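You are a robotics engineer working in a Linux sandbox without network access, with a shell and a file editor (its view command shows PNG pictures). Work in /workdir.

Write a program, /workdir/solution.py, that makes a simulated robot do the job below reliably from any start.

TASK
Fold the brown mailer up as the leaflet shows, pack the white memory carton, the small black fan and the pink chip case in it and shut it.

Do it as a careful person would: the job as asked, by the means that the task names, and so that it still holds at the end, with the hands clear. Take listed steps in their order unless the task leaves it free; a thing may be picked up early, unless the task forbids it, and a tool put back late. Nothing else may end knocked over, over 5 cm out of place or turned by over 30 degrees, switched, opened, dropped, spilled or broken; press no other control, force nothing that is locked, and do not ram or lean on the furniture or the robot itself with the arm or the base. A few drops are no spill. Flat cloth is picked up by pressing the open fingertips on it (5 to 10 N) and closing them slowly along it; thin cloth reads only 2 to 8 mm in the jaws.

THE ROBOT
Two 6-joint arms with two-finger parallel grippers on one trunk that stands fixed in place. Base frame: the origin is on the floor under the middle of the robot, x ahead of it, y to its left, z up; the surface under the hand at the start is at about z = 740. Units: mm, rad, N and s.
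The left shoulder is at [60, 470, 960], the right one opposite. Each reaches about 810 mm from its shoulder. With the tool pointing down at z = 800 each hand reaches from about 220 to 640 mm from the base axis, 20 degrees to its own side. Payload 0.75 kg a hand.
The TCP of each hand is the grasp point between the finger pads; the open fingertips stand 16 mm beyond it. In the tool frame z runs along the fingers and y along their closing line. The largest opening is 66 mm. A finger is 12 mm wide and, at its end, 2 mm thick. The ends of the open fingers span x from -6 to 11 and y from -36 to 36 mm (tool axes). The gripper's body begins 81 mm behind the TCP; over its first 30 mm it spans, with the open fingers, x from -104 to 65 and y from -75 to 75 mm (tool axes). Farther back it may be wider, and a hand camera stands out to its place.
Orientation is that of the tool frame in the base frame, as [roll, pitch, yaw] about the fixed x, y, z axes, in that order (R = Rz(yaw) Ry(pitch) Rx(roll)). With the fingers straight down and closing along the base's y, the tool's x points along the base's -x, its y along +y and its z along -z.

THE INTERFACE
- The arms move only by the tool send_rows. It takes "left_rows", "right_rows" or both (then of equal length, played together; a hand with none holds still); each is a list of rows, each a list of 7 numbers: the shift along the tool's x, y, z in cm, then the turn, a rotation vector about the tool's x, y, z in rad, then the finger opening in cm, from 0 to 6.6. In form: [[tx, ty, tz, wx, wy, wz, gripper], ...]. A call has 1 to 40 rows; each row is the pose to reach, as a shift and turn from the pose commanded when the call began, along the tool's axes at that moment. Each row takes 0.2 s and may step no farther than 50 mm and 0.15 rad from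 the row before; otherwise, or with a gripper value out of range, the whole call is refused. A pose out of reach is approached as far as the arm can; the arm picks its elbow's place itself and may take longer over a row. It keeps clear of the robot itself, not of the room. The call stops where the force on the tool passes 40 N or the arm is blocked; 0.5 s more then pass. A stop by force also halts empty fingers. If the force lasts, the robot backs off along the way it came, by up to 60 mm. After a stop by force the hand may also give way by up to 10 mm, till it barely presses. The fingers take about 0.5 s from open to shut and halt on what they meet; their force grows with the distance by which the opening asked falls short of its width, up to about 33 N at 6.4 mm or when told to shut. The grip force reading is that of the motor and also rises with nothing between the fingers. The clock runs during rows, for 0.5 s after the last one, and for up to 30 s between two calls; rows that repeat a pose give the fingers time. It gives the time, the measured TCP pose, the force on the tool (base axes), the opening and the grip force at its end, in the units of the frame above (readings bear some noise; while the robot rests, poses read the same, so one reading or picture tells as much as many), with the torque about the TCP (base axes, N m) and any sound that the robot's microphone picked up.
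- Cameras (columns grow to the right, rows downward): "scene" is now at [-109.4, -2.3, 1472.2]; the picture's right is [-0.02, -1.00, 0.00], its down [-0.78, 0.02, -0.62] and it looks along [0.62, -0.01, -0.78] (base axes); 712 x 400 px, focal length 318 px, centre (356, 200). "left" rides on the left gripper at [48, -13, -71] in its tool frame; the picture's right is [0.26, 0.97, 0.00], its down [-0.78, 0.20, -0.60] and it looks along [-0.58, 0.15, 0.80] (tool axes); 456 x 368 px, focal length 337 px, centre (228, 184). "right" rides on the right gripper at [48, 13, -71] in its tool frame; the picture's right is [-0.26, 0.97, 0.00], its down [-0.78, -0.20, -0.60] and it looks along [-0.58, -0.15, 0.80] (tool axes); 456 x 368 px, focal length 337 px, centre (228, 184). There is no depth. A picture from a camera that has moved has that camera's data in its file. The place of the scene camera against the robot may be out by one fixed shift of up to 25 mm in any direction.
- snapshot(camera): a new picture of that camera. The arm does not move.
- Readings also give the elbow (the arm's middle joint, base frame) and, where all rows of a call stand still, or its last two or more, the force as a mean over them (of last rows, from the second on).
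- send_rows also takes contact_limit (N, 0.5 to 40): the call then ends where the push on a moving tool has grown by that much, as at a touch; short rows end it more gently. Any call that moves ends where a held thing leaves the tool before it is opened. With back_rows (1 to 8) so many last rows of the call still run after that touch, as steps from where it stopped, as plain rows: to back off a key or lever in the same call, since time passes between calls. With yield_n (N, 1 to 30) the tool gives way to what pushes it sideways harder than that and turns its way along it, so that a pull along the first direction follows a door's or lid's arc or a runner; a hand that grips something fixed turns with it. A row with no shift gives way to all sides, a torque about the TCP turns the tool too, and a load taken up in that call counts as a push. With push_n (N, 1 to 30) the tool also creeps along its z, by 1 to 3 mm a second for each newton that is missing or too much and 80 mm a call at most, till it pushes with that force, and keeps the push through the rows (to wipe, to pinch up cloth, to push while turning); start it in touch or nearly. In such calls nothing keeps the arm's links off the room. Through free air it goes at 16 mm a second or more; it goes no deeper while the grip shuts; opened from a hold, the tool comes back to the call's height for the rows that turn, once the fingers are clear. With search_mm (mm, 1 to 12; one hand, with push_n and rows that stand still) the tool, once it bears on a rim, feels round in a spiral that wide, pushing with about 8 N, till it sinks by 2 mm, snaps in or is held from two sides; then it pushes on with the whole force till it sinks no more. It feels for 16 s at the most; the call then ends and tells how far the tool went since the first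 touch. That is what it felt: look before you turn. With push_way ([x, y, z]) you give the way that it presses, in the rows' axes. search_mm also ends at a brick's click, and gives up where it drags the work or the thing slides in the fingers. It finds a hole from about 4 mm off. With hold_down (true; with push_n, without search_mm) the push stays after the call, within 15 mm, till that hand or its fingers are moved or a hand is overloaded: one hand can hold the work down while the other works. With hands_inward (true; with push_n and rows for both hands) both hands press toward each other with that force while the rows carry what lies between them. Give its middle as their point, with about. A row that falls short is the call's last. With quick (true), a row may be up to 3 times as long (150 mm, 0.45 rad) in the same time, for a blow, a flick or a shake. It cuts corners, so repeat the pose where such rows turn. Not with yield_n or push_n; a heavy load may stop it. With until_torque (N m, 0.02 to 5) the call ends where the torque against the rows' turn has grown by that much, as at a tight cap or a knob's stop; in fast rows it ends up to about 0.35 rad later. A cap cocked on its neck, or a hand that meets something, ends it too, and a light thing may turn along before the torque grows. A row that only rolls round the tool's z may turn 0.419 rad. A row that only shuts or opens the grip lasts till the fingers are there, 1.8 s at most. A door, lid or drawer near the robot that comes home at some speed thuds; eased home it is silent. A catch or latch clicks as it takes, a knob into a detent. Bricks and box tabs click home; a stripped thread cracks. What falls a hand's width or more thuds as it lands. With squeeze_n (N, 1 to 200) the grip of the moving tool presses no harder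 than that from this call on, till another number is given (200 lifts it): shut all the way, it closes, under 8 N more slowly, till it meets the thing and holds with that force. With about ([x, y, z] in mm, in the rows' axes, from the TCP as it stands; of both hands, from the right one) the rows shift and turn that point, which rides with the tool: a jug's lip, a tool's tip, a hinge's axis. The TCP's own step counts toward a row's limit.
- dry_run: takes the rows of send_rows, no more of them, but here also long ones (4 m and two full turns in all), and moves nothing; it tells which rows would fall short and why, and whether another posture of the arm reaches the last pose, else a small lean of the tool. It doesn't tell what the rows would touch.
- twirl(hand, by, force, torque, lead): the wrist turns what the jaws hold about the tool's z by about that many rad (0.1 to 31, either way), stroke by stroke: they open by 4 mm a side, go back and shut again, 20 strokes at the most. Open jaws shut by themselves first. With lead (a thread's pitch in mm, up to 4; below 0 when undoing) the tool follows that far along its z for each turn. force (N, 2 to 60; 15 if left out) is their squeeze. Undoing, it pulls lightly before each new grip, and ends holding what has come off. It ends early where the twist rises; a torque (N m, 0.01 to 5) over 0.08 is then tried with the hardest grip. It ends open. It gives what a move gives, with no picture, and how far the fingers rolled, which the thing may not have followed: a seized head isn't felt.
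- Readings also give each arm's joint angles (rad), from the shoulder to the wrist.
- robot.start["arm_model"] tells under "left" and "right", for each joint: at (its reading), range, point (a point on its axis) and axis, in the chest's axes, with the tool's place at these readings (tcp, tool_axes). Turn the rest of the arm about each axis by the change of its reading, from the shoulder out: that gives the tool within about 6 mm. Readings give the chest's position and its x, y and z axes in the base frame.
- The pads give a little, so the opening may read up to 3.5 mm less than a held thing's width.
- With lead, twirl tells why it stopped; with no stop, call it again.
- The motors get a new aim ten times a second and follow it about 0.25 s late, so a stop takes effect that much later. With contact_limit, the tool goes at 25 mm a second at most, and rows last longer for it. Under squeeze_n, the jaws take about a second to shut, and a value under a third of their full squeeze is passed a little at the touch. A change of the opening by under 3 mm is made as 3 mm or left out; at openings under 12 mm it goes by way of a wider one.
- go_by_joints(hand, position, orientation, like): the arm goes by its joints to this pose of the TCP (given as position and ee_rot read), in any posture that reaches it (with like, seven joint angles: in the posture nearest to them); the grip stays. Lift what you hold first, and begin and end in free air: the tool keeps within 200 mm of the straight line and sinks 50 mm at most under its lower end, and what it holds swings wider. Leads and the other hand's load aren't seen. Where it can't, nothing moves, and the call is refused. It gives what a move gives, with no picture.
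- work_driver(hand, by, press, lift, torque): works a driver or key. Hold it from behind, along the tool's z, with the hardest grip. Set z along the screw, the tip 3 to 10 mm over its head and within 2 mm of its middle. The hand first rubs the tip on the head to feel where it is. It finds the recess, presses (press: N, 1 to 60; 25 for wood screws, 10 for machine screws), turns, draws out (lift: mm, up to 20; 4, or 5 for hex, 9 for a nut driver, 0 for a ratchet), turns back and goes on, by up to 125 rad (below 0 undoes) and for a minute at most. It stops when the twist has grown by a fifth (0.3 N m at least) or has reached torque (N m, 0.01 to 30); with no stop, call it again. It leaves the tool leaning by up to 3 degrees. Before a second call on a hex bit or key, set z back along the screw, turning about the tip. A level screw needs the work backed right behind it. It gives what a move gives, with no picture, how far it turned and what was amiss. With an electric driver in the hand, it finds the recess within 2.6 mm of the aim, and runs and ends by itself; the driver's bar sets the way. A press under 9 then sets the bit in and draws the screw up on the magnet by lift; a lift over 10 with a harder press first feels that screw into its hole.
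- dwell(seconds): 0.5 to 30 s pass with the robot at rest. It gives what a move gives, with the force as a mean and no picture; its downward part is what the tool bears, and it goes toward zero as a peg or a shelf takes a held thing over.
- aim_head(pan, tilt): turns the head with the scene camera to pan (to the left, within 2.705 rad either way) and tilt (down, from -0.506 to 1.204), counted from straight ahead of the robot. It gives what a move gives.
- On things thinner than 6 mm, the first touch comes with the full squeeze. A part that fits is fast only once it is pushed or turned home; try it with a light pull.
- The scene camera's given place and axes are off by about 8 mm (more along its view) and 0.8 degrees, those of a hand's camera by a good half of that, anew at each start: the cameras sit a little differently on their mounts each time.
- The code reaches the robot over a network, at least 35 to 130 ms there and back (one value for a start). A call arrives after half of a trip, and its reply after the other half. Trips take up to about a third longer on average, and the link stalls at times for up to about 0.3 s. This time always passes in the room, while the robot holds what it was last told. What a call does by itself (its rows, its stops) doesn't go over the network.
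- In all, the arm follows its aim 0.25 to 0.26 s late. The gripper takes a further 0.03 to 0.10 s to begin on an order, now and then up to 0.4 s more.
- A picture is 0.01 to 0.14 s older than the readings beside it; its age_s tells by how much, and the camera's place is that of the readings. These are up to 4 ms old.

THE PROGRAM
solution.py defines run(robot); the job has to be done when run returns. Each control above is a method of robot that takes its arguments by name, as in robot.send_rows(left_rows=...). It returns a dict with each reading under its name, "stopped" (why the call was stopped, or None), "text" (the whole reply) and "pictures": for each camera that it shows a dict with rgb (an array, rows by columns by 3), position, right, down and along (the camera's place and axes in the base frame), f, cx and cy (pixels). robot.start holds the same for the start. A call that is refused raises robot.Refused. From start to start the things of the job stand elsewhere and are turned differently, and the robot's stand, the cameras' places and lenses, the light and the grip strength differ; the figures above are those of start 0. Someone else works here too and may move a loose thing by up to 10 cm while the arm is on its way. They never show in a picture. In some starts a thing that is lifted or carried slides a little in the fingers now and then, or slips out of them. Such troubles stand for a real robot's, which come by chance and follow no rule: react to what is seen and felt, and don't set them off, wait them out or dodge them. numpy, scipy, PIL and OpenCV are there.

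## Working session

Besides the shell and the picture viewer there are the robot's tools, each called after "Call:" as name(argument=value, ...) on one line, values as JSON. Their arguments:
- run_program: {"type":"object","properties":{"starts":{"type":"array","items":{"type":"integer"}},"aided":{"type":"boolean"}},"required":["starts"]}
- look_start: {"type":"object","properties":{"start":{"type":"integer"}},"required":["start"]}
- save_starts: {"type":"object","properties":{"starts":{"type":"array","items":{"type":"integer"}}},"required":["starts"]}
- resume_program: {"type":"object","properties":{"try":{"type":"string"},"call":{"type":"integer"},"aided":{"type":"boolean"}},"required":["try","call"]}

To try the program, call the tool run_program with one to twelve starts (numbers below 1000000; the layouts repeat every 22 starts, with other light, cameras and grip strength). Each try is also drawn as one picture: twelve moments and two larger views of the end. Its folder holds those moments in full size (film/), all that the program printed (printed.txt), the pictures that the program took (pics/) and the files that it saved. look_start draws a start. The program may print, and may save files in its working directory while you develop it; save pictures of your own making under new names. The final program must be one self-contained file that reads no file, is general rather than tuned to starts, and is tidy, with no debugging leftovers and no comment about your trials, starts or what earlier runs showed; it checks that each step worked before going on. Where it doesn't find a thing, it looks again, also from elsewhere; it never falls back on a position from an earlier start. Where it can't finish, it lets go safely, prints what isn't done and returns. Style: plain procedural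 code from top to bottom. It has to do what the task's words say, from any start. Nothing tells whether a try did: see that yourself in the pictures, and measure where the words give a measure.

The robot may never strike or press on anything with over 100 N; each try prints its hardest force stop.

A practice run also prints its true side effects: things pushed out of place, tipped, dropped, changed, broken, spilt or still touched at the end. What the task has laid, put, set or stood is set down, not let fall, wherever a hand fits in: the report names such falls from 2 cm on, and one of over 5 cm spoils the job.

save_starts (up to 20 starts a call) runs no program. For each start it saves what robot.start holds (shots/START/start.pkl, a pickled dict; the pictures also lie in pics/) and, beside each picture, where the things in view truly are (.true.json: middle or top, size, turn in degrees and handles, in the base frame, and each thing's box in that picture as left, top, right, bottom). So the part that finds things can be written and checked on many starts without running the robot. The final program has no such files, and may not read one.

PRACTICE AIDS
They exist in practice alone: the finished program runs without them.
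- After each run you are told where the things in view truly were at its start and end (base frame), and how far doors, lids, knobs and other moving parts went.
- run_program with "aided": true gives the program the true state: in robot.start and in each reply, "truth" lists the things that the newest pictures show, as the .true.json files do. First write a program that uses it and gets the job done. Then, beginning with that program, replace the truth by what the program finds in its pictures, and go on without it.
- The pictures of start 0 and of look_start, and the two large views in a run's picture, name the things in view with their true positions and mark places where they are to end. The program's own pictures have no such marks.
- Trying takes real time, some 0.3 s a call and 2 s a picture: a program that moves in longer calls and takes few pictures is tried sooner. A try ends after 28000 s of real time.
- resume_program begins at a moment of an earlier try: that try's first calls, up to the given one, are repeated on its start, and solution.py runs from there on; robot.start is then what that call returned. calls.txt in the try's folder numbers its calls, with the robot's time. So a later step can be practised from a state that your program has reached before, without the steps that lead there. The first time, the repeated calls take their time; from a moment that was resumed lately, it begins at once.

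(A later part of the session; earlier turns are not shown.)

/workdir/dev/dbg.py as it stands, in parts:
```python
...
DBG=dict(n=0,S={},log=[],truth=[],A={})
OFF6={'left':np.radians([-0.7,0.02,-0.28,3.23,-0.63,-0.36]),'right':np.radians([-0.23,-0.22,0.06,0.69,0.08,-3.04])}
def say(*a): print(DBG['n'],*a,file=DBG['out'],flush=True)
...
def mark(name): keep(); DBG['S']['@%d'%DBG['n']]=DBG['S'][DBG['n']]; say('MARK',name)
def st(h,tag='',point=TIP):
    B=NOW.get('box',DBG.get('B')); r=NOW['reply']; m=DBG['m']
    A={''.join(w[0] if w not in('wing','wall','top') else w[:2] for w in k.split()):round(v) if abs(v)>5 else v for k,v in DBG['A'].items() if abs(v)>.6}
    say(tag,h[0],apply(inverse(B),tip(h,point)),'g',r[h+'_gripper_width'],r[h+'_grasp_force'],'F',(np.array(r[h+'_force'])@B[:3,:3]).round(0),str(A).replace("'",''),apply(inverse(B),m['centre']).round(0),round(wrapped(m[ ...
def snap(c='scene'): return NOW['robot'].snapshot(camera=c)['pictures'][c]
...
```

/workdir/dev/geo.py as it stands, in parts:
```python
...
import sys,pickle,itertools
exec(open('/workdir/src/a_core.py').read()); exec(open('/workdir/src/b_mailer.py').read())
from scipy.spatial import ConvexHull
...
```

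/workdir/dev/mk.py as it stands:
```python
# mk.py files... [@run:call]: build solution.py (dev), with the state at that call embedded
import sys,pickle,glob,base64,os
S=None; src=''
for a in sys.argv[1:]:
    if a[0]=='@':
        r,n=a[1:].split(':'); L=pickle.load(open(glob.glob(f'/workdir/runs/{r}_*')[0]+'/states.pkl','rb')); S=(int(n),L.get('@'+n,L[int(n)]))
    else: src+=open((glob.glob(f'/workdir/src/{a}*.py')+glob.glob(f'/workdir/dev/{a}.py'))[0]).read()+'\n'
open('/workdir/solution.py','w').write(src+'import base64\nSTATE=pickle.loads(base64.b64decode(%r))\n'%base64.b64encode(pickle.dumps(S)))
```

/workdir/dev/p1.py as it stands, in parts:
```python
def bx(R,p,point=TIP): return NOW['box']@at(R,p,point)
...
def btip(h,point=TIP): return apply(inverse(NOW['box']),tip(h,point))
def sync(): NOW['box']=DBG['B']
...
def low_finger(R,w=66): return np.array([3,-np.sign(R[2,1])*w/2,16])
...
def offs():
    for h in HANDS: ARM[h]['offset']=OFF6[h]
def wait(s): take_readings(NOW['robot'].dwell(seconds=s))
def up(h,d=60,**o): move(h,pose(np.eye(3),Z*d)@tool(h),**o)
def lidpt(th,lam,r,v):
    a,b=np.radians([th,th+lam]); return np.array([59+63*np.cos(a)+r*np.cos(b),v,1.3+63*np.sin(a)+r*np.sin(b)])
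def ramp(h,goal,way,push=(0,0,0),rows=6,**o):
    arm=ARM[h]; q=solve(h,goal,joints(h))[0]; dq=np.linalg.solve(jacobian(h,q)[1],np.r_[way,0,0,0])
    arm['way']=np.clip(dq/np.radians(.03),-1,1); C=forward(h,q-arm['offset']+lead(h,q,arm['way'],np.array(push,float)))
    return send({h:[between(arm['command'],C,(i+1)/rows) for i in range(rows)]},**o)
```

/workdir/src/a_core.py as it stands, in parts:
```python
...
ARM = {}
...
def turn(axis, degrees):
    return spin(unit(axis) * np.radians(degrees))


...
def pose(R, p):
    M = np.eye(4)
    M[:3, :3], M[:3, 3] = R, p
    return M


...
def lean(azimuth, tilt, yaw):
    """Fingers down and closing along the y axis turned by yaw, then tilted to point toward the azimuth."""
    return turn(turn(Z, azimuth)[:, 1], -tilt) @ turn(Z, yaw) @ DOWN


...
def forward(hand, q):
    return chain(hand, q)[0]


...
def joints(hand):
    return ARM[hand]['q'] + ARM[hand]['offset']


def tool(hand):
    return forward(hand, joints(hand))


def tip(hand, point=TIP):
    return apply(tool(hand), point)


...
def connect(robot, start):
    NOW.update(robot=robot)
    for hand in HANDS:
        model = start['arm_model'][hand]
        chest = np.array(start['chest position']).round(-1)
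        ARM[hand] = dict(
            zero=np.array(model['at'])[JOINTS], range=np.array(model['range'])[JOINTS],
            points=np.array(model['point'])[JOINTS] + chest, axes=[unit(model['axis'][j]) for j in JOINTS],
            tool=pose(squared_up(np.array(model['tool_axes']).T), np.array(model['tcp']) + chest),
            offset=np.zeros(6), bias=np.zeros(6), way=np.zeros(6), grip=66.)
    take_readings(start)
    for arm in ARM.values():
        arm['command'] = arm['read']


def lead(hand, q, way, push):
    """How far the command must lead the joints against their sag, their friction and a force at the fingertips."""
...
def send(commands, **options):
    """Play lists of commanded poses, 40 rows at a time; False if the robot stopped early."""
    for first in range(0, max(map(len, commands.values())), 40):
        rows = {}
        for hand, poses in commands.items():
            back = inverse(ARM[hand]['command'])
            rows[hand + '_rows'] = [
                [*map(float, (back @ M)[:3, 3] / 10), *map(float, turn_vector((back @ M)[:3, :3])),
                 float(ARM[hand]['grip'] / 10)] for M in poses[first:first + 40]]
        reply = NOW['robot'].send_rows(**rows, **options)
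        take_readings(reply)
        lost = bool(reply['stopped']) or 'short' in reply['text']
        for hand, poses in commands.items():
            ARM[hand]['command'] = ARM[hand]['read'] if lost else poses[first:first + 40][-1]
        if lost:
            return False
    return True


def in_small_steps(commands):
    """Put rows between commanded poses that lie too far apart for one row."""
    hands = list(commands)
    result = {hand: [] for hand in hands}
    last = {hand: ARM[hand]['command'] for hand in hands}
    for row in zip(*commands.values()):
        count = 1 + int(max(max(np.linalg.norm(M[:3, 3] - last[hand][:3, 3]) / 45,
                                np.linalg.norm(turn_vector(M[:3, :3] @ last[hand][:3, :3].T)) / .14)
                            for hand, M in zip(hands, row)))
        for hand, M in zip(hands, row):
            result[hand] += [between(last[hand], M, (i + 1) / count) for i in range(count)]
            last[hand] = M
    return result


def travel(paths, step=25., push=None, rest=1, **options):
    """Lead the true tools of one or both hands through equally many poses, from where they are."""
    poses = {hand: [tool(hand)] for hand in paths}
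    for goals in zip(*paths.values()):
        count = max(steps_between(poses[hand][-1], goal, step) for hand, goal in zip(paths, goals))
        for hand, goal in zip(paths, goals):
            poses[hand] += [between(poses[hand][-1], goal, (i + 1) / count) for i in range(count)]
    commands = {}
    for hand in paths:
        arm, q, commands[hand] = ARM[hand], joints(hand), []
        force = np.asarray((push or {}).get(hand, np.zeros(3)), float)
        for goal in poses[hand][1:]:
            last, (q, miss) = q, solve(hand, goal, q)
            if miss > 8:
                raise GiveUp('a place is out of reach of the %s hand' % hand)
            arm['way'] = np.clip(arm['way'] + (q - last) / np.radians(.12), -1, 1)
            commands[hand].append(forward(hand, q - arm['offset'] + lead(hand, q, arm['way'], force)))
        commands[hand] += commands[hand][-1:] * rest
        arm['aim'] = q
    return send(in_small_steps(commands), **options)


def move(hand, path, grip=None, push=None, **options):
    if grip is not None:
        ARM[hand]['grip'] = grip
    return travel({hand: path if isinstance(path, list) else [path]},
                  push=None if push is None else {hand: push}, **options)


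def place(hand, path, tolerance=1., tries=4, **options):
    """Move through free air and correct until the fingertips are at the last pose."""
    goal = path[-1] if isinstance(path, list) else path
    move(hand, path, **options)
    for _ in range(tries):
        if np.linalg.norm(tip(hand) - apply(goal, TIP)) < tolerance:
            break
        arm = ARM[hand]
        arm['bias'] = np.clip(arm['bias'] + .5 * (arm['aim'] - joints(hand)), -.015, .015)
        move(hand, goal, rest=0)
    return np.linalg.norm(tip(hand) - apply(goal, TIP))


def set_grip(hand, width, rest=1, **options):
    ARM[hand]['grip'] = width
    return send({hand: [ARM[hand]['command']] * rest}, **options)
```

```bash
cd /workdir && ./o
```

```text
/workdir/runs/028_start6
13 closed l [219.9 112.7   1.6] g 40.0 2.8 F [-2.  7.  2.] {l: 0.7} [ 0. -0.  1.] 0 0
13 MARK closed
14 ramp l [219.5 113.1   7.1] g 36.3 1.8 F [14. -8. -5.] {llwi: 1.1, l: 0.9, bwa: 1.7} [-1.  0.  1.] 0 0
15 raised l [217.3 113.2  24.8] g 34.0 3.5 F [14. -6. -4.] {llwi: 3.4, l: 4.8, bwa: 5} [-1.  0.  1.] 0 0
16 25 l [191.5 113.1  86.3] g 34.0 0.0 F [ 9. -8. -4.] {llwi: 1.1} [-1.  0.  1.] 0 0
17 40 l [150.5 113.2 123.3] g 34.0 0.1 F [ 6. -7. -2.] {llwi: 1.1} [-1.  0.  1.] 0 0
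18 55 l [100.8 113.1 143. ] g 34.0 0.0 F [ 6. -9. -1.] {} [ 0. -0.  1.] 0 0
18 MARK up
```

```bash
cd /workdir && cat > dev/e10.py <<'E'
def main(robot):
    offs(); sync(); h='left'
    R=lean(199,4,109); t=low_finger(R); n=turn(Z,199)[:,0]
    p=btip(h,t); set_grip(h,36,squeeze_n=5,rest=3); st(h,'closed',low_finger(R,ARM[h]['width'])); mark('closed')
    ramp(h,bx(R,p+Z*3,t),Z,rows=8); st(h,'ramp',low_finger(R,ARM[h]['width']))
    for ths in ((2,4,6),(10,15,20,25),(30,35,40),(45,50,55)):
        move(h,[bx(lean(199,4*(1-th/55),109-19*th/55),lidpt(th,.6*th,100.6,113.5)+n*(-1.5*(th<10)-th*.16*turn(Y,-1.4*th)[0,0])+Z*(-1+th*.16*np.sin(np.radians(1.4*th))-15*np.sin(np.radians(1.4*th))),t) for th in ths],step=10); st(h,ths[-1],low_finger(R,ARM[h]['width']))
    mark('up'); snap()
E
python3 dev/mk.py a_ b_ dbg p1 e10 @027:12
```

```text
(no output)
```

Call:
resume_program(try="027_start6", call=12, aided=true)

```text
start 6: the program ran to its end; ended at 37 s after 7 calls; force stops 0; side effects: mailer is still touched; mailer front is still touched; picture: runs/029_start6/film.png
truly, at the start (base frame, mm): brown mailer middle [341.0, 49.0, 741.0], turned -77.0 degrees; white memory carton middle [401.0, -261.0, 756.0], turned -85.0 degrees; brown mailer inside top [345.0, 50.0, 743.0], turned -77.0 degrees; small black fan middle [316.0, -269.0, 756.0], turned -81.0 degrees; pink chip case middle [482.0, -254.0, 756.0], turned -90.0 degrees; brown mailer front wall middle [253.0, 29.0, 741.0], turned to 0.0 degrees (shut 90.0, open 0.0); brown mailer left front ear middle [227.0, 148.0, 741.0], turned to -0.0 degrees (shut 90.0, open 0.0); brown mailer left outer wall middle [312.0, 176.0, 741.0], turned to -0.0 degrees (shut 90.0, open 0.0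); brown mailer right front ear middle [280.0, -89.0, 741.0], turned to -0.0 degrees (shut 90.0, open 0.0); order board middle [401.0, -261.0, 744.0], turned -85.0 degrees; brown mailer back wall middle [429.0, 69.0, 741.0], turned to -0.0 degrees (shut 90.0, open 0.0); brown mailer right outer wall middle [369.0, -78.0, 741.0], turned to -0.0 degrees (shut 90.0, open 0.0); brown mailer left wall top middle [305.0, 210.0, 741.0], turned to 0.0 degrees (shut 90.0, open 0.0); brown mailer left back ear middle [401.0, 187.0, 741.0], turned to 0.0 degrees (shut 90.0, open 0.0); brown mailer right wall top middle [377.0, -112.0, 741.0], turned to 0.0 degrees (shut 90.0, open 0.0); brown mailer left inner wall middle [297.0, 243.0, 741.0], turned to 0.0 degrees (shut 90.0, open 0.0)
truly, at the end (base frame, mm): brown mailer middle [340.0, 50.0, 741.0], turned -77.0 degrees; white memory carton middle [401.0, -261.0, 756.0], turned -85.0 degrees; brown mailer inside top [344.0, 51.0, 743.0], turned -77.0 degrees; small black fan middle [316.0, -269.0, 756.0], turned -81.0 degrees; brown mailer front wall middle [252.0, 29.0, 741.0], turned to 0.0 degrees (shut 90.0, open 0.0); brown mailer right outer wall middle [370.0, -77.0, 742.0], turned to 0.0 degrees (shut 90.0, open 0.0); brown mailer right front ear middle [281.0, -88.0, 742.0], turned to 0.0 degrees (shut 90.0, open 0.0); brown mailer back wall middle [429.0, 70.0, 742.0], turned to 0.6 degrees (shut 90.0, open 0.0); brown mailer right wall top middle [377.0, -111.0, 742.0], turned to -0.0 degrees (shut 90.0, open 0.0); brown mailer right back ear middle [454.0, -48.0, 742.0], turned to 0.0 degrees (shut 90.0, open 0.0); brown mailer left back ear middle [400.0, 188.0, 742.0], turned to 0.0 degrees (shut 90.0,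 open 0.0); brown mailer right inner wall middle [385.0, -144.0, 742.0], turned to -0.0 degrees (shut 90.0, open 0.0); brown mailer left front ear middle [226.0, 148.0, 742.0], turned to 0.0 degrees (shut 90.0, open 0.0); brown mailer left outer wall middle [311.0, 176.0, 742.0], turned to 0.0 degrees (shut 90.0, open 0.0); brown mailer left wall top middle [303.0, 210.0, 742.0], turned to -0.0 degrees (shut 90.0, open 0.0); brown mailer left inner wall middle [296.0, 244.0, 742.0], turned to -0.0 degrees (shut 90.0, open 0.0)
truly, parts that move: brown mailer front wall turns from 90 (shut) to 0 (open) degrees: 0 at the start, 0 to 0 on the way, 0 at the end; brown mailer left front ear turns from 90 (shut) to 0 (open) degrees: -0 at the start, -0 to -0 on the way, 0 at the end; brown mailer left outer wall turns from 90 (shut) to 0 (open) degrees: -0 at the start, -0 to -0 on the way, 0 at the end; brown mailer right front ear turns from 90 (shut) to 0 (open) degrees: -0 at the start, -0 to -0 on the way, 0 at the end; brown mailer back wall turns from 90 (shut) to 0 (open) degrees: -0 at the start, -0 to 5.8 on the way, 0.6 at the end; brown mailer right outer wall turns from 90 (shut) to 0 (open) degrees: -0 at the start, -0 to -0 on the way, 0 at the end; brown mailer left wall top turns from 90 (shut) to 0 (open) degrees: 0 at the start, 0 to 0 on the way, -0 at the end; brown mailer left back ear turns from 90 (shut) to 0 (open) degrees: 0 at the start, 0 to 0 on the way, 0 at the end
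```

```bash
cd /workdir && ./o
```

```text
/workdir/runs/029_start6
13 closed l [219.9 112.8   1.6] g 40.0 2.8 F [-2.  7.  2.] {l: 0.7} [ 0. -0.  1.] 0 0
13 MARK closed
14 ramp l [219.2 113.4   7.2] g 40.0 2.8 F [10. -4. -6.] {llwi: 0.9, l: 1.0, bwa: 1.7} [-1.  0.  1.] 0 0
15 6 l [216.9 113.7  26.5] g 37.4 2.9 F [10. -3. -4.] {llwi: 3.0, l: 5.0, bwa: 6} [-1.  0.  1.] 0 0
16 25 l [182.6 112.9  84.3] g 36.6 0.2 F [ 7. -9. -4.] {l: -1.0} [-1.  1.  1.] 0 0
17 40 l [142.1 114.9 123.3] g 36.6 0.1 F [ 8. -8. -2.] {} [-1.  1.  1.] 0 0
18 55 l [ 88.8 115.7 145.7] g 36.6 0.1 F [ 4. -6. -2.] {} [-1.  1.  1.] 0 0
18 MARK up
```

```bash
cd /workdir && python3 - <<'E'
s=open('src/a_core.py').read()
s=s.replace("""        arm['command'] = arm['read']


def lead""","""        arm['command'], arm['aim'] = arm['read'], arm['q']


def lead""")
s=s.replace("""            ARM[hand]['command'] = ARM[hand]['read'] if lost else poses[first:first + 40][-1]
        if lost:""","""            ARM[hand]['command'] = poses[first:first + 40][-1]
            if lost:
                ARM[hand].update(command=ARM[hand]['read'], aim=joints(hand))
        if lost:""")
s=s.replace("def in_small_steps(commands):","def in_small_steps(commands, step=45.):")
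s=s.replace("np.linalg.norm(M[:3, 3] - last[hand][:3, 3]) / 45,","np.linalg.norm(M[:3, 3] - last[hand][:3, 3]) / step,")
s=s.replace('''through equally many poses, from where they are."""
    poses = {hand: [tool(hand)] for hand in paths}''','''through equally many poses, on from their last aims."""
    poses = {hand: [aimed(hand)] for hand in paths}''')
s=s.replace("arm, q, commands[hand] = ARM[hand], joints(hand), []","arm, commands[hand] = ARM[hand], []\n        q = arm['aim']")
s=s.replace("return send(in_small_steps(commands), **options)","return send(in_small_steps(commands, min(45., 1.6 * step)), **options)")
s=s.replace("""def tip(hand""","""def aimed(hand):
    return forward(hand, ARM[hand]['aim'])


def tip(hand""")
s=s.replace("""(arm['aim'] - joints(hand)), -.015, .015)
""","""(arm['aim'] - joints(hand)), -.015, .015)
        arm['aim'] = joints(hand)
""")
open('src/a_core.py','w').write(s)
s=open('dev/p1.py').read()
s=s.replace("ARM[h]['offset']=OFF6[h]","ARM[h]['aim']=ARM[h]['aim']+OFF6[h]-ARM[h]['offset']; ARM[h]['offset']=OFF6[h]")
s=s.replace("pose(np.eye(3),Z*d)@tool(h)","pose(np.eye(3),Z*d)@aimed(h)")
open('dev/p1.py','w').write(s)
E
cat > dev/e10.py <<'E'
def main(robot):
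    offs(); sync(); h='left'
    R=lean(199,4,109); t=low_finger(R); n=turn(Z,199)[:,0]
    p=btip(h,t); set_grip(h,36,squeeze_n=5,rest=3); st(h,'closed',low_finger(R,ARM[h]['width'])); mark('closed')
    move(h,bx(R,p+Z*3,t),step=2); st(h,'ramp',low_finger(R,ARM[h]['width']))
    for ths in ((2,4,6),(10,15,20,25),(30,35,40),(45,50,55)):
        move(h,[bx(lean(199,4*(1-th/55),109-19*th/55),lidpt(th,.6*th,100.6,113.5)+n*(-1.5*(th<10)-th*.16*turn(Y,-1.4*th)[0,0])+Z*(-1+th*.16*np.sin(np.radians(1.4*th))-15*np.sin(np.radians(1.4*th))),t) for th in ths],step=10); st(h,ths[-1],low_finger(R,ARM[h]['width']))
    mark('up'); snap()
E
python3 dev/mk.py a_ b_ dbg p1 e10 @027:12
```

```text
(no output)
```

Call:
resume_program(try="027_start6", call=12, aided=true)

```text
start 6: the program ran to its end; ended at 37 s after 7 calls; force stops 0; side effects: mailer is still touched; mailer front is still touched; picture: runs/030_start6/film.png
truly, at the start (base frame, mm): brown mailer middle [341.0, 49.0, 741.0], turned -77.0 degrees; white memory carton middle [401.0, -261.0, 756.0], turned -85.0 degrees; brown mailer inside top [345.0, 50.0, 743.0], turned -77.0 degrees; small black fan middle [316.0, -269.0, 756.0], turned -81.0 degrees; pink chip case middle [482.0, -254.0, 756.0], turned -90.0 degrees; brown mailer front wall middle [253.0, 29.0, 741.0], turned to 0.0 degrees (shut 90.0, open 0.0); brown mailer left front ear middle [227.0, 148.0, 741.0], turned to -0.0 degrees (shut 90.0, open 0.0); brown mailer left outer wall middle [312.0, 176.0, 741.0], turned to -0.0 degrees (shut 90.0, open 0.0); brown mailer right front ear middle [280.0, -89.0, 741.0], turned to -0.0 degrees (shut 90.0, open 0.0); order board middle [401.0, -261.0, 744.0], turned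 -85.0 degrees; brown mailer back wall middle [429.0, 69.0, 741.0], turned to -0.0 degrees (shut 90.0, open 0.0); brown mailer right outer wall middle [369.0, -78.0, 741.0], turned to -0.0 degrees (shut 90.0, open 0.0); brown mailer left wall top middle [305.0, 210.0, 741.0], turned to 0.0 degrees (shut 90.0, open 0.0); brown mailer left back ear middle [401.0, 187.0, 741.0], turned to 0.0 degrees (shut 90.0, open 0.0); brown mailer right wall top middle [377.0, -112.0, 741.0], turned to 0.0 degrees (shut 90.0, open 0.0); brown mailer left inner wall middle [297.0, 243.0, 741.0], turned to 0.0 degrees (shut 90.0, open 0.0)
truly, at the end (base frame, mm): brown mailer middle [340.0, 50.0, 741.0], turned -77.0 degrees; white memory carton middle [401.0, -261.0, 756.0], turned -85.0 degrees; brown mailer inside top [344.0, 51.0, 743.0], turned -77.0 degrees; small black fan middle [316.0, -269.0, 756.0], turned -81.0 degrees; brown mailer front wall middle [252.0, 29.0, 741.0], turned to 0.0 degrees (shut 90.0, open 0.0); brown mailer right outer wall middle [370.0, -77.0, 742.0], turned to 0.0 degrees (shut 90.0, open 0.0); brown mailer right front ear middle [281.0, -88.0, 742.0], turned to 0.0 degrees (shut 90.0, open 0.0); brown mailer back wall middle [429.0, 70.0, 742.0], turned to -0.0 degrees (shut 90.0, open 0.0); brown mailer right wall top middle [377.0, -111.0, 742.0], turned to -0.0 degrees (shut 90.0, open 0.0); brown mailer right back ear middle [454.0, -48.0, 742.0], turned to 0.0 degrees (shut 90.0, open 0.0); brown mailer left back ear middle [400.0, 188.0, 742.0], turned to 0.0 degrees (shut 90.0, open 0.0); brown mailer right inner wall middle [385.0, -144.0, 742.0], turned to -0.0 degrees (shut 90.0, open 0.0); brown mailer left front ear middle [226.0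, 148.0, 742.0], turned to 0.0 degrees (shut 90.0, open 0.0); brown mailer left outer wall middle [311.0, 176.0, 742.0], turned to 0.0 degrees (shut 90.0, open 0.0); brown mailer left wall top middle [303.0, 210.0, 742.0], turned to -0.0 degrees (shut 90.0, open 0.0); brown mailer left inner wall middle [295.0, 244.0, 742.0], turned to -0.0 degrees (shut 90.0, open 0.0)
truly, parts that move: brown mailer front wall turns from 90 (shut) to 0 (open) degrees: 0 at the start, 0 to 0 on the way, 0 at the end; brown mailer left front ear turns from 90 (shut) to 0 (open) degrees: -0 at the start, -0 to -0 on the way, 0 at the end; brown mailer left outer wall turns from 90 (shut) to 0 (open) degrees: -0 at the start, -0 to -0 on the way, 0 at the end; brown mailer right front ear turns from 90 (shut) to 0 (open) degrees: -0 at the start, -0 to -0 on the way, 0 at the end; brown mailer back wall turns from 90 (shut) to 0 (open) degrees: -0 at the start, -0 to 5.8 on the way, -0 at the end; brown mailer right outer wall turns from 90 (shut) to 0 (open) degrees: -0 at the start, -0 to -0 on the way, 0 at the end; brown mailer left wall top turns from 90 (shut) to 0 (open) degrees: 0 at the start, 0 to 0 on the way, -0 at the end; brown mailer left back ear turns from 90 (shut) to 0 (open) degrees: 0 at the start, 0 to 0 on the way, 0 at the end
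```

```bash
cd /workdir && ./o
```

```text
/workdir/runs/030_start6
13 closed l [219.9 112.8   1.6] g 40.0 2.8 F [-2.  7.  2.] {l: 0.7} [ 0. -0.  1.] 0 0
13 MARK closed
14 ramp l [218.9 113.7   8.9] g 40.0 3.0 F [ 15. -10.  -5.] {llwi: 0.9, l: 1.4, bwa: 2.1} [-1.  0.  1.] 0 0
15 6 l [216.9 114.1  25.5] g 37.0 1.9 F [13. -6. -4.] {llwi: 2.9, l: 4.5, bwa: 6} [-1.  1.  1.] 0 0
16 25 l [183.3 113.3  84.3] g 36.3 0.0 F [ 8. -7. -3.] {} [-1.  1.  1.] 0 0
17 40 l [141.  116.3 123.1] g 36.3 0.1 F [ 7. -7. -2.] {} [-1.  1.  1.] 0 0
18 55 l [ 88.1 115.6 145.3] g 36.3 0.1 F [ 6. -9. -1.] {} [-1.  1.  1.] 0 0
18 MARK up
```

```bash
cd /workdir && cat > dev/e10.py <<'E'
def main(robot):
    offs(); sync(); h='left'
    R=lean(199,4,109); t=low_finger(R); n=turn(Z,199)[:,0]
    p=btip(h,t); set_grip(h,16,squeeze_n=5,rest=3); st(h,'closed',low_finger(R,ARM[h]['width'])); mark('closed')
    t=low_finger(R,16); p=p+25*n
    def P(a):
        r=np.interp(a,[0,10,35,75],[p[0]-59,p[0]-59,148,146]); c,s=turn(Z,a)[:2,0]
        return bx(lean(199,4*(1-a/75),109-19*a/75),[59+r*c,np.interp(a,[0,10,35],[p[1],p[1],113]),p[2]+r*s],t)
    move(h,P(2),step=2); st(h,'ramp',low_finger(R,ARM[h]['width']))
    for A in ((5,10,15,20,25,30),(35,40,45,50),(55,60,65,70,75)):
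        move(h,[P(a) for a in A],step=8); st(h,A[-1],low_finger(R,ARM[h]['width']))
    mark('up'); snap()
E
python3 dev/mk.py a_ b_ dbg p1 e10 @027:12
```

```text
(no output)
```

Call:
resume_program(try="027_start6", call=12, aided=true)

```text
start 6: the program ran to its end; ended at 37 s after 6 calls; force stops 0; side effects: mailer is still touched; mailer front is still touched; picture: runs/031_start6/film.png
truly, at the start (base frame, mm): brown mailer middle [341.0, 49.0, 741.0], turned -77.0 degrees; white memory carton middle [401.0, -261.0, 756.0], turned -85.0 degrees; brown mailer inside top [345.0, 50.0, 743.0], turned -77.0 degrees; small black fan middle [316.0, -269.0, 756.0], turned -81.0 degrees; pink chip case middle [482.0, -254.0, 756.0], turned -90.0 degrees; brown mailer front wall middle [253.0, 29.0, 741.0], turned to 0.0 degrees (shut 90.0, open 0.0); brown mailer left front ear middle [227.0, 148.0, 741.0], turned to -0.0 degrees (shut 90.0, open 0.0); brown mailer left outer wall middle [312.0, 176.0, 741.0], turned to -0.0 degrees (shut 90.0, open 0.0); brown mailer right front ear middle [280.0, -89.0, 741.0], turned to -0.0 degrees (shut 90.0, open 0.0); order board middle [401.0, -261.0, 744.0], turned -85.0 degrees; brown mailer back wall middle [429.0, 69.0, 741.0], turned to -0.0 degrees (shut 90.0, open 0.0); brown mailer right outer wall middle [369.0, -78.0, 741.0], turned to -0.0 degrees (shut 90.0, open 0.0); brown mailer left wall top middle [305.0, 210.0, 741.0], turned to 0.0 degrees (shut 90.0, open 0.0); brown mailer left back ear middle [401.0, 187.0, 741.0], turned to 0.0 degrees (shut 90.0, open 0.0); brown mailer right wall top middle [377.0, -112.0, 741.0], turned to 0.0 degrees (shut 90.0, open 0.0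); brown mailer left inner wall middle [297.0, 243.0, 741.0], turned to 0.0 degrees (shut 90.0, open 0.0)
truly, at the end (base frame, mm): brown mailer middle [340.0, 50.0, 741.0], turned -77.0 degrees; white memory carton middle [401.0, -261.0, 756.0], turned -85.0 degrees; brown mailer inside top [344.0, 51.0, 743.0], turned -77.0 degrees; small black fan middle [316.0, -269.0, 756.0], turned -81.0 degrees; brown mailer front wall middle [252.0, 29.0, 741.0], turned to 0.0 degrees (shut 90.0, open 0.0); brown mailer right outer wall middle [370.0, -77.0, 742.0], turned to 0.0 degrees (shut 90.0, open 0.0); brown mailer right front ear middle [281.0, -88.0, 742.0], turned to 0.0 degrees (shut 90.0, open 0.0); brown mailer back wall middle [429.0, 70.0, 742.0], turned to 0.7 degrees (shut 90.0, open 0.0); brown mailer right wall top middle [377.0, -111.0, 742.0], turned to -0.0 degrees (shut 90.0, open 0.0); brown mailer right back ear middle [454.0, -48.0, 742.0], turned to 0.0 degrees (shut 90.0, open 0.0); brown mailer left back ear middle [400.0, 188.0, 742.0], turned to 0.0 degrees (shut 90.0, open 0.0); brown mailer right inner wall middle [385.0, -144.0, 742.0], turned to -0.0 degrees (shut 90.0, open 0.0); brown mailer left front ear middle [226.0, 148.0, 742.0], turned to 0.0 degrees (shut 90.0, open 0.0); brown mailer left outer wall middle [311.0, 176.0, 742.0], turned to 0.0 degrees (shut 90.0, open 0.0); brown mailer left lid wing middle [491.0, 198.0, 742.0], turned to 0.8 degrees (shut 90.0, open 0.0); brown mailer left wall top middle [303.0, 210.0, 742.0], turned to -0.0 degrees (shut 90.0, open 0.0)
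truly, parts that move: brown mailer front wall turns from 90 (shut) to 0 (open) degrees: 0 at the start, 0 to 0 on the way, 0 at the end; brown mailer left front ear turns from 90 (shut) to 0 (open) degrees: -0 at the start, -0 to -0 on the way, 0 at the end; brown mailer left outer wall turns from 90 (shut) to 0 (open) degrees: -0 at the start, -0 to -0 on the way, 0 at the end; brown mailer right front ear turns from 90 (shut) to 0 (open) degrees: -0 at the start, -0 to -0 on the way, 0 at the end; brown mailer back wall turns from 90 (shut) to 0 (open) degrees: -0 at the start, -0 to 2 on the way, 0.7 at the end; brown mailer right outer wall turns from 90 (shut) to 0 (open) degrees: -0 at the start, -0 to -0 on the way, 0 at the end; brown mailer left wall top turns from 90 (shut) to 0 (open) degrees: 0 at the start, 0 to 0 on the way, -0 at the end; brown mailer left back ear turns from 90 (shut) to 0 (open) degrees: 0 at the start, 0 to 0 on the way, 0 at the end
```

```bash
cd /workdir && ./o
```

```text
/workdir/runs/031_start6
13 closed l [219.9 112.8   1.6] g 40.0 2.7 F [-2.  7.  2.] {l: 0.7} [ 0. -0.  1.] 0 0
13 MARK closed
14 ramp l [219.1 113.4   8.6] g 40.0 2.7 F [13. -7. -5.] {llwi: 0.8, l: 1.3, bwa: 2.0} [-1.  0.  1.] 0 0
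15 30 l [187.4 113.9  72.6] g 19.2 0.0 F [ 9. -7. -3.] {llwi: 0.8, bwa: 0.7, l: -1.1} [-1.  1.  1.] 0 0
16 50 l [155.7 114.8 111.2] g 16.3 0.0 F [ 8. -7. -3.] {llwi: 0.8, bwa: 0.7, l: -1.1} [-1.  1.  1.] 0 0
17 75 l [ 99.4 114.3 139.8] g 16.3 0.1 F [ 7. -9. -1.] {bwa: 0.7, llwi: 0.8} [-1.  1.  1.] 0 0
17 MARK up
```

```bash
cd /workdir && cat > dev/e10.py <<'E'
def main(robot):
    offs(); sync(); h='left'
    R=lean(199,4,109); t=low_finger(R); n=turn(Z,199)[:,0]
    p=btip(h,t); set_grip(h,20,squeeze_n=12,rest=3); st(h,'closed',low_finger(R,ARM[h]['width'])); mark('closed')
    t=low_finger(R,20); p=p+23*n
    def P(a):
        r=np.interp(a,[0,10,35,75],[p[0]-59,p[0]-59,146,146]); c,s=turn(Z,a)[:2,0]
        return bx(lean(199,4*(1-a/75),109-19*a/75),[59+r*c,np.interp(a,[0,10,35],[p[1],p[1],113]),p[2]+r*s],t)
    move(h,P(2),step=3); st(h,'ramp',low_finger(R,ARM[h]['width']))
    for A in ((4,),(6,),(8,),(11,),(15,),(20,25,30),(35,40,45,50),(55,60,65,70,75)):
        move(h,[P(a) for a in A],step=5 if A[0]<20 else 10,rest=0); st(h,A[-1],low_finger(R,ARM[h]['width']))
    mark('up'); snap()
E
python3 dev/mk.py a_ b_ dbg p1 e10 @027:12
```

```text
(no output)
```

Call:
resume_program(try="027_start6", call=12, aided=true)

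```text
start 6: the program ran to its end; ended at 39 s after 11 calls; force stops 0; side effects: mailer is still touched; mailer front is still touched; picture: runs/032_start6/film.png
truly, at the start (base frame, mm): brown mailer middle [341.0, 49.0, 741.0], turned -77.0 degrees; white memory carton middle [401.0, -261.0, 756.0], turned -85.0 degrees; brown mailer inside top [345.0, 50.0, 743.0], turned -77.0 degrees; small black fan middle [316.0, -269.0, 756.0], turned -81.0 degrees; pink chip case middle [482.0, -254.0, 756.0], turned -90.0 degrees; brown mailer front wall middle [253.0, 29.0, 741.0], turned to 0.0 degrees (shut 90.0, open 0.0); brown mailer left front ear middle [227.0, 148.0, 741.0], turned to -0.0 degrees (shut 90.0, open 0.0); brown mailer left outer wall middle [312.0, 176.0, 741.0], turned to -0.0 degrees (shut 90.0, open 0.0); brown mailer right front ear middle [280.0, -89.0, 741.0], turned to -0.0 degrees (shut 90.0, open 0.0); order board middle [401.0, -261.0, 744.0], turned -85.0 degrees; brown mailer back wall middle [429.0, 69.0, 741.0], turned to -0.0 degrees (shut 90.0, open 0.0); brown mailer right outer wall middle [369.0, -78.0, 741.0], turned to -0.0 degrees (shut 90.0, open 0.0); brown mailer left wall top middle [305.0, 210.0, 741.0], turned to 0.0 degrees (shut 90.0, open 0.0); brown mailer left back ear middle [401.0, 187.0, 741.0], turned to 0.0 degrees (shut 90.0, open 0.0); brown mailer right wall top middle [377.0, -112.0, 741.0], turned to 0.0 degrees (shut 90.0, open 0.0); brown mailer left inner wall middle [297.0, 243.0, 741.0], turned to 0.0 degrees (shut 90.0, open 0.0)
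truly, at the end (base frame, mm): brown mailer middle [340.0, 50.0, 741.0], turned -77.0 degrees; white memory carton middle [401.0, -261.0, 756.0], turned -85.0 degrees; brown mailer inside top [344.0, 51.0, 743.0], turned -77.0 degrees; small black fan middle [316.0, -269.0, 756.0], turned -81.0 degrees; brown mailer front wall middle [252.0, 29.0, 741.0], turned to 0.0 degrees (shut 90.0, open 0.0); brown mailer right outer wall middle [370.0, -77.0, 742.0], turned to 0.0 degrees (shut 90.0, open 0.0); brown mailer right front ear middle [281.0, -89.0, 742.0], turned to 0.0 degrees (shut 90.0, open 0.0); brown mailer back wall middle [428.0, 71.0, 742.0], turned to 0.8 degrees (shut 90.0, open 0.0); brown mailer right wall top middle [378.0, -110.0, 742.0], turned to -0.0 degrees (shut 90.0, open 0.0); brown mailer right back ear middle [454.0, -47.0, 742.0], turned to 0.0 degrees (shut 90.0, open 0.0); brown mailer left back ear middle [399.0, 188.0, 742.0], turned to 0.0 degrees (shut 90.0, open 0.0); brown mailer right inner wall middle [386.0, -144.0, 742.0], turned to -0.0 degrees (shut 90.0, open 0.0); brown mailer left front ear middle [225.0, 147.0, 742.0], turned to 0.0 degrees (shut 90.0, open 0.0); brown mailer left outer wall middle [310.0, 176.0, 742.0], turned to 0.0 degrees (shut 90.0, open 0.0); brown mailer left lid wing middle [490.0, 199.0, 742.0], turned to -0.0 degrees (shut 90.0, open 0.0); brown mailer left wall top middle [302.0, 210.0, 742.0], turned to -0.0 degrees (shut 90.0, open 0.0)
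truly, parts that move: brown mailer front wall turns from 90 (shut) to 0 (open) degrees: 0 at the start, 0 to 0 on the way, 0 at the end; brown mailer left front ear turns from 90 (shut) to 0 (open) degrees: -0 at the start, -0 to -0 on the way, 0 at the end; brown mailer left outer wall turns from 90 (shut) to 0 (open) degrees: -0 at the start, -0 to -0 on the way, 0 at the end; brown mailer right front ear turns from 90 (shut) to 0 (open) degrees: -0 at the start, -0 to -0 on the way, 0 at the end; brown mailer back wall turns from 90 (shut) to 0 (open) degrees: -0 at the start, -0 to 8.7 on the way, 0.8 at the end; brown mailer right outer wall turns from 90 (shut) to 0 (open) degrees: -0 at the start, -0 to -0 on the way, 0 at the end; brown mailer left wall top turns from 90 (shut) to 0 (open) degrees: 0 at the start, 0 to 0 on the way, -0 at the end; brown mailer left back ear turns from 90 (shut) to 0 (open) degrees: 0 at the start, 0 to 0 on the way, 0 at the end
```

```bash
cd /workdir && ./o
```

```text
/workdir/runs/032_start6
13 closed l [219.3 113.4   2.5] g 31.4 10.1 F [5. 2. 3.] {l: 1.2} [-1.  0.  1.] 0 0
13 MARK closed
14 ramp l [217.8 114.8  12.6] g 22.6 4.9 F [19. -8. -4.] {llwi: 1.3, l: 2.5, bwa: 2.5} [-1.  1.  1.] 0 0
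15 4 l [217.1 114.9  15.3] g 22.2 4.7 F [17. -6. -5.] {llwi: 1.6, l: 3.0, bwa: 3.2} [-1.  1.  1.] 0 0
16 6 l [216.9 115.1  19.3] g 22.2 4.4 F [16. -4. -4.] {llwi: 2.1, l: 3.9, bwa: 4.0} [-1.  1.  1.] 0 0
17 8 l [216.2 115.1  24.6] g 22.2 4.8 F [18. -6. -4.] {llwi: 2.8, l: 5, bwa: 5} [-1.  1.  1.] 0 0
18 11 l [214.7 115.3  32.1] g 22.2 4.5 F [16. -5. -4.] {llwi: 3.7, l: 7, bwa: 7} [-1.  1.  1.] 0 0
19 15 l [212.  115.4  42.4] g 22.2 3.5 F [17. -6. -4.] {llwi: 5.0, l: 9, bwa: 9} [-1.  1.  1.] 0 0
20 30 l [186.2 114.2  71.9] g 20.7 0.1 F [ 8. -8. -3.] {bwa: 0.9, l: -1.3} [-1.  1.  1.] 0 0
21 50 l [154.9 114.8 110.6] g 20.7 0.0 F [ 8. -8. -3.] {bwa: 0.8, l: -1.3} [-1.  1.  1.] 0 0
22 75 l [ 99.4 115.  139.6] g 20.7 0.0 F [ 6. -8. -1.] {bwa: 0.8} [-1.  1.  1.] 0 0
22 MARK up
```

```bash
cd /workdir && cat > dev/e10.py <<'E'
def main(robot):
    sync(); h='left'
    R=lean(199,4,109); n=turn(Z,199)[:,0]
    t=low_finger(R,20); p=np.array([222.5,113.8,.1])+23*n
    def P(a):
        r=np.interp(a,[0,10,35,75],[p[0]-59,p[0]-59,146,146]); c,s=turn(Z,a)[:2,0]
        return bx(lean(199,4*(1-a/75),109-19*a/75),[59+r*c,np.interp(a,[0,10,35],[p[1],p[1],113]),p[2]+r*s],t)
    for A in ((16,),(17,),(18,),(20,),(23,),(26,),(30,),(35,40,45,50),(55,60,65,70,75)):
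        move(h,[P(a) for a in A],step=4,rest=0); st(h,A[-1],low_finger(R,ARM[h]['width']))
        if A[0]==16: snap('left')
    mark('up'); snap()
E
python3 dev/mk.py a_ b_ dbg p1 e10 @032:19
```

```text
(no output)
```

Call:
resume_program(try="032_start6", call=7, aided=true)

```text
start 6: the program ran to its end; ended at 32 s after 11 calls; force stops 0; side effects: mailer is still touched; mailer front is still touched; picture: runs/033_start6/film.png
truly, at the start (base frame, mm): brown mailer middle [341.0, 49.0, 741.0], turned -77.0 degrees; white memory carton middle [401.0, -261.0, 756.0], turned -85.0 degrees; brown mailer inside top [345.0, 50.0, 743.0], turned -77.0 degrees; small black fan middle [316.0, -269.0, 756.0], turned -81.0 degrees; pink chip case middle [482.0, -254.0, 756.0], turned -90.0 degrees; brown mailer front wall middle [253.0, 29.0, 741.0], turned to 0.0 degrees (shut 90.0, open 0.0); brown mailer left front ear middle [227.0, 148.0, 741.0], turned to -0.0 degrees (shut 90.0, open 0.0); brown mailer left outer wall middle [312.0, 176.0, 741.0], turned to -0.0 degrees (shut 90.0, open 0.0); brown mailer right front ear middle [280.0, -89.0, 741.0], turned to -0.0 degrees (shut 90.0, open 0.0); order board middle [401.0, -261.0, 744.0], turned -85.0 degrees; brown mailer back wall middle [429.0, 69.0, 741.0], turned to -0.0 degrees (shut 90.0, open 0.0); brown mailer right outer wall middle [369.0, -78.0, 741.0], turned to -0.0 degrees (shut 90.0, open 0.0); brown mailer left wall top middle [305.0, 210.0, 741.0], turned to 0.0 degrees (shut 90.0, open 0.0); brown mailer left back ear middle [401.0, 187.0, 741.0], turned to 0.0 degrees (shut 90.0, open 0.0); brown mailer right wall top middle [377.0, -112.0, 741.0],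 turned to 0.0 degrees (shut 90.0, open 0.0); brown mailer left inner wall middle [297.0, 243.0, 741.0], turned to 0.0 degrees (shut 90.0, open 0.0)
truly, at the end (base frame, mm): brown mailer middle [341.0, 49.0, 741.0], turned -77.0 degrees; white memory carton middle [401.0, -261.0, 756.0], turned -85.0 degrees; brown mailer inside top [345.0, 50.0, 743.0], turned -77.0 degrees; small black fan middle [316.0, -269.0, 756.0], turned -81.0 degrees; brown mailer front wall middle [253.0, 30.0, 741.0], turned to 0.0 degrees (shut 90.0, open 0.0); brown mailer right outer wall middle [369.0, -78.0, 741.0], turned to 0.0 degrees (shut 90.0, open 0.0); brown mailer right front ear middle [280.0, -89.0, 742.0], turned to 0.0 degrees (shut 90.0, open 0.0); brown mailer back wall middle [429.0, 69.0, 742.0], turned to -0.0 degrees (shut 90.0, open 0.0); brown mailer right wall top middle [377.0, -112.0, 742.0], turned to -0.0 degrees (shut 90.0, open 0.0); brown mailer right back ear middle [454.0, -50.0, 741.0], turned to 0.0 degrees (shut 90.0, open 0.0); brown mailer right inner wall middle [384.0, -145.0, 742.0], turned to -0.0 degrees (shut 90.0, open 0.0); brown mailer left front ear middle [227.0, 148.0, 742.0], turned to 0.0 degrees (shut 90.0, open 0.0); brown mailer left outer wall middle [313.0, 176.0, 742.0], turned to 0.0 degrees (shut 90.0, open 0.0); brown mailer left back ear middle [402.0, 187.0, 742.0], turned to -0.0 degrees (shut 90.0, open 0.0); brown mailer left wall top middle [305.0, 210.0, 742.0], turned to -0.0 degrees (shut 90.0, open 0.0); brown mailer lid middle [516.0, 88.0, 742.0], turned to -0.0 degrees (shut 90.0, open 0.0)
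truly, parts that move: brown mailer front wall turns from 90 (shut) to 0 (open) degrees: 0 at the start, 0 to 0 on the way, 0 at the end; brown mailer left front ear turns from 90 (shut) to 0 (open) degrees: -0 at the start, -0 to -0 on the way, 0 at the end; brown mailer left outer wall turns from 90 (shut) to 0 (open) degrees: -0 at the start, -0 to -0 on the way, 0 at the end; brown mailer right front ear turns from 90 (shut) to 0 (open) degrees: -0 at the start, -0 to -0 on the way, 0 at the end; brown mailer back wall turns from 90 (shut) to 0 (open) degrees: -0 at the start, -0 to -0 on the way, -0 at the end; brown mailer right outer wall turns from 90 (shut) to 0 (open) degrees: -0 at the start, -0 to -0 on the way, 0 at the end; brown mailer left wall top turns from 90 (shut) to 0 (open) degrees: 0 at the start, 0 to 0 on the way, -0 at the end; brown mailer left back ear turns from 90 (shut) to 0 (open) degrees: 0 at the start, 0 to 0 on the way, -0 at the end
```

```bash
cd /workdir && ./o; cat runs/032_start6/calls.txt | cut -c1-150
```

```text
/workdir/runs/033_start6
20 16 l [197.4 113.8 185. ] g 19.6 0.1 F [-1. -0.  2.] {} [ 0. -0.  1.] 0 0
22 17 l [198.2 113.4 192.5] g 19.6 0.1 F [-4.  4. -3.] {} [ 0. -0.  1.] 0 0
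23 18 l [198.4 112.9 193.3] g 19.6 0.2 F [ 5. -6.  0.] {} [ 0. -0.  1.] 0 0
24 20 l [197.7 115.7 193.5] g 19.6 0.1 F [ 5. -4. -1.] {} [ 0. -0.  1.] 0 0
25 23 l [194.4 116.  194.3] g 19.6 0.0 F [ 1. -1. -5.] {} [ 0. -0.  1.] 0 0
26 26 l [192.9 116.8 203.1] g 19.6 0.2 F [ 6. -5. -1.] {} [ 0. -0.  1.] 0 0
27 30 l [188.7 117.3 210.5] g 19.6 0.1 F [ 2. -1. -4.] {} [ 0. -0.  1.] 0 0
28 50 l [161.1 114.3 253.8] g 19.6 0.0 F [ 10. -11.   2.] {} [ 0. -0.  1.] 0 0
29 75 l [106.9 106.5 286.5] g 19.6 0.1 F [  8. -10.   3.] {} [ 0. -0.  1.] 0 0
29 MARK up
1 4.8 s send_rows
2 10.0 s send_rows
3 10.7 s send_rows
4 11.5 s send_rows
5 12.2 s send_rows
6 13.0 s send_rows
7 14.3 s send_rows
8 16.9 s send_rows
9 17.7 s send_rows
10 18.4 s send_rows
11 19.2 s send_rows
12 20.3 s send_rows
13 26.3 s send_rows
14 28.2 s send_rows
15 29.0 s send_rows
16 29.8 s send_rows
17 30.5 s send_rows
18 31.5 s send_rows
19 32.4 s send_rows
20 34.2 s send_rows
21 36.4 s send_rows
22 38.9 s send_rows
23 39.0 s snapshot
```

Call:
resume_program(try="032_start6", call=19, aided=true)

```text
start 6: the program ran to its end; ended at 50 s after 11 calls; force stops 0; side effects: mailer is still touched; mailer front is still touched; picture: runs/034_start6/film.png
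truly, at the start (base frame, mm): brown mailer middle [341.0, 49.0, 741.0], turned -77.0 degrees; white memory carton middle [401.0, -261.0, 756.0], turned -85.0 degrees; brown mailer inside top [345.0, 50.0, 743.0], turned -77.0 degrees; small black fan middle [316.0, -269.0, 756.0], turned -81.0 degrees; pink chip case middle [482.0, -254.0, 756.0], turned -90.0 degrees; brown mailer front wall middle [253.0, 29.0, 741.0], turned to 0.0 degrees (shut 90.0, open 0.0); brown mailer left front ear middle [227.0, 148.0, 741.0], turned to -0.0 degrees (shut 90.0, open 0.0); brown mailer left outer wall middle [312.0, 176.0, 741.0], turned to -0.0 degrees (shut 90.0, open 0.0); brown mailer right front ear middle [280.0, -89.0, 741.0], turned to -0.0 degrees (shut 90.0, open 0.0); order board middle [401.0, -261.0, 744.0], turned -85.0 degrees; brown mailer back wall middle [429.0, 69.0, 741.0], turned to -0.0 degrees (shut 90.0, open 0.0); brown mailer right outer wall middle [369.0, -78.0, 741.0], turned to -0.0 degrees (shut 90.0, open 0.0); brown mailer left wall top middle [305.0, 210.0, 741.0], turned to 0.0 degrees (shut 90.0, open 0.0); brown mailer left back ear middle [401.0, 187.0, 741.0], turned to 0.0 degrees (shut 90.0, open 0.0); brown mailer right wall top middle [377.0, -112.0, 741.0], turned to 0.0 degrees (shut 90.0, open 0.0); brown mailer left inner wall middle [297.0, 243.0, 741.0], turned to 0.0 degrees (shut 90.0, open 0.0)
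truly, at the end (base frame, mm): brown mailer middle [339.0, 51.0, 741.0], turned -76.0 degrees; white memory carton middle [401.0, -261.0, 756.0], turned -85.0 degrees; brown mailer inside top [343.0, 52.0, 743.0], turned -76.0 degrees; small black fan middle [316.0, -269.0, 756.0], turned -81.0 degrees; brown mailer front wall middle [251.0, 29.0, 741.0], turned to 0.0 degrees (shut 90.0, open 0.0); brown mailer right outer wall middle [370.0, -76.0, 742.0], turned to 0.0 degrees (shut 90.0, open 0.0); brown mailer right front ear middle [281.0, -88.0, 742.0], turned to 0.0 degrees (shut 90.0, open 0.0); brown mailer back wall middle [427.0, 72.0, 742.0], turned to 0.8 degrees (shut 90.0, open 0.0); brown mailer right wall top middle [378.0, -110.0, 742.0], turned to -0.0 degrees (shut 90.0, open 0.0); brown mailer right back ear middle [454.0, -46.0, 742.0], turned to 0.0 degrees (shut 90.0, open 0.0); brown mailer left back ear middle [397.0, 189.0, 742.0], turned to 0.0 degrees (shut 90.0, open 0.0); brown mailer right inner wall middle [386.0, -143.0, 742.0], turned to -0.0 degrees (shut 90.0, open 0.0); brown mailer left front ear middle [224.0, 147.0, 742.0], turned to 0.0 degrees (shut 90.0, open 0.0); brown mailer left outer wall middle [308.0, 177.0, 742.0], turned to 0.0 degrees (shut 90.0, open 0.0); brown mailer left lid wing middle [488.0, 200.0, 742.0], turned to -0.0 degrees (shut 90.0, open 0.0); brown mailer left wall top middle [300.0, 211.0, 742.0], turned to -0.0 degrees (shut 90.0, open 0.0)
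truly, parts that move: brown mailer front wall turns from 90 (shut) to 0 (open) degrees: 0 at the start, 0 to 0 on the way, 0 at the end; brown mailer left front ear turns from 90 (shut) to 0 (open) degrees: -0 at the start, -0 to -0 on the way, 0 at the end; brown mailer left outer wall turns from 90 (shut) to 0 (open) degrees: -0 at the start, -0 to -0 on the way, 0 at the end; brown mailer right front ear turns from 90 (shut) to 0 (open) degrees: -0 at the start, -0 to -0 on the way, 0 at the end; brown mailer back wall turns from 90 (shut) to 0 (open) degrees: -0 at the start, -0 to 14.9 on the way, 0.8 at the end; brown mailer right outer wall turns from 90 (shut) to 0 (open) degrees: -0 at the start, -0 to -0 on the way, 0 at the end; brown mailer left wall top turns from 90 (shut) to 0 (open) degrees: 0 at the start, 0 to 0 on the way, -0 at the end; brown mailer left back ear turns from 90 (shut) to 0 (open) degrees: 0 at the start, 0 to 0 on the way, 0 at the end
```

```bash
cd /workdir && ./o
```

```text
/workdir/runs/034_start6
20 16 l [210.7 116.4  44.9] g 22.2 4.3 F [0. 8. 3.] {llwi: 7, l: 10, bwa: 8} [-1.  0.  1.] 1 0
22 17 l [210.3 116.4  45.9] g 21.8 3.6 F [15. -5. -4.] {llwi: 7, l: 10, bwa: 9} [-1.  0.  1.] 1 0
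23 18 l [209.1 116.3  49.6] g 22.2 3.7 F [10. -1. -3.] {llwi: 7, l: 11, bwa: 10} [-1.  0.  1.] 1 0
24 20 l [207.7 116.4  53.6] g 21.8 3.7 F [14. -6. -3.] {llwi: 7, l: 11, bwa: 11} [-1.  0.  1.] 1 0
25 23 l [204.  116.5  61.9] g 21.8 2.9 F [15. -7. -2.] {llwi: 8, l: 13, bwa: 13} [-1.  0.  1.] 1 0
26 26 l [201.3 116.7  67.8] g 21.8 3.1 F [15. -8. -3.] {llwi: 8, l: 14, bwa: 15} [-1.  0.  1.] 1 0
27 30 l [185.4 114.1  71.4] g 20.7 0.1 F [ 9. -8. -2.] {bwa: 0.8, l: -1.3} [-1.  0.  1.] 1 0
28 50 l [154.5 115.2 110.6] g 20.7 0.2 F [ 8. -8. -2.] {bwa: 0.8, l: -1.3} [-1.  1.  1.] 1 0
29 75 l [ 99.4 114.4 139.7] g 20.7 0.0 F [ 6. -8. -0.] {bwa: 0.8} [-1.  1.  1.] 1 0
29 MARK up
```

```bash
cd /workdir && cat > dev/e10.py <<'E'
def ang(): A=DBG['A']; return [A.get(k,0) for k in ('left outer wall','left wall top','left inner wall')]
def trial(tag,tilt=4,seat=0,sq=10,roll=0,side=0,F=1):
    h='left'; sync(); n=-Y; Rf=lambda a: turn(Y,side)@lean(-90,a,0)
    R=Rf(tilt); t=low_finger(R); e=np.array([0,229.2+1.5,0])
    place(h,[bx(R,e+Z*30,t),bx(R,e+Z*8,t)],grip=66,squeeze_n=200); move(h,bx(R,e,t),step=6,push=-Z*F); p=btip(h,t); L=[p]
    lf=lambda: btip(h,low_finger(R,ARM[h]['width']))
    if seat:
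        set_grip(h,30,squeeze_n=4,rest=3); L+=[lf()]
        move(h,bx(R,e,t),step=4,push=-Z*seat); L+=[lf()]
    set_grip(h,30,squeeze_n=sq,rest=3); L+=[lf(),ARM[h]['width']]
    t=low_finger(R,30); p=p*[1,1,0]+18*n; r=p[1]-98
    P=lambda a,d=0,R=R: bx(R,[0,98+(r-d)*np.cos(np.radians(a)),(r-d)*np.sin(np.radians(a))],t)
    move(h,P(5),step=3); L+=[lf(),ang()]
    if roll:
        R=Rf(roll); move(h,P(5,0,R),step=8); L+=[lf(),ang()]
        move(h,P(5,10,R),step=4); L+=[lf(),ang()]
    for a in (10,15,20):
        move(h,P(a,0,R),step=4); L+=[ang()]
        if ang()[0]<2: break
    L+=[lf()]
    move(h,P(a,-35,R),step=8); L+=['rest',ang()]
    say(tag,*L); up(h,20)
def main(robot):
    h='left'; up(h,80,grip=66)
    move(h,bx(lean(-90,4,0),[0,200,60]))
    trial('base'); trial('seat',seat=22); trial('t12 seat',tilt=12,seat=22); trial('roll',roll=45); trial('corner',side=15,seat=15); trial('t25',tilt=25,seat=22)
E
python3 dev/mk.py a_ b_ dbg p1 e10 @027:12
```

```text
(no output)
```

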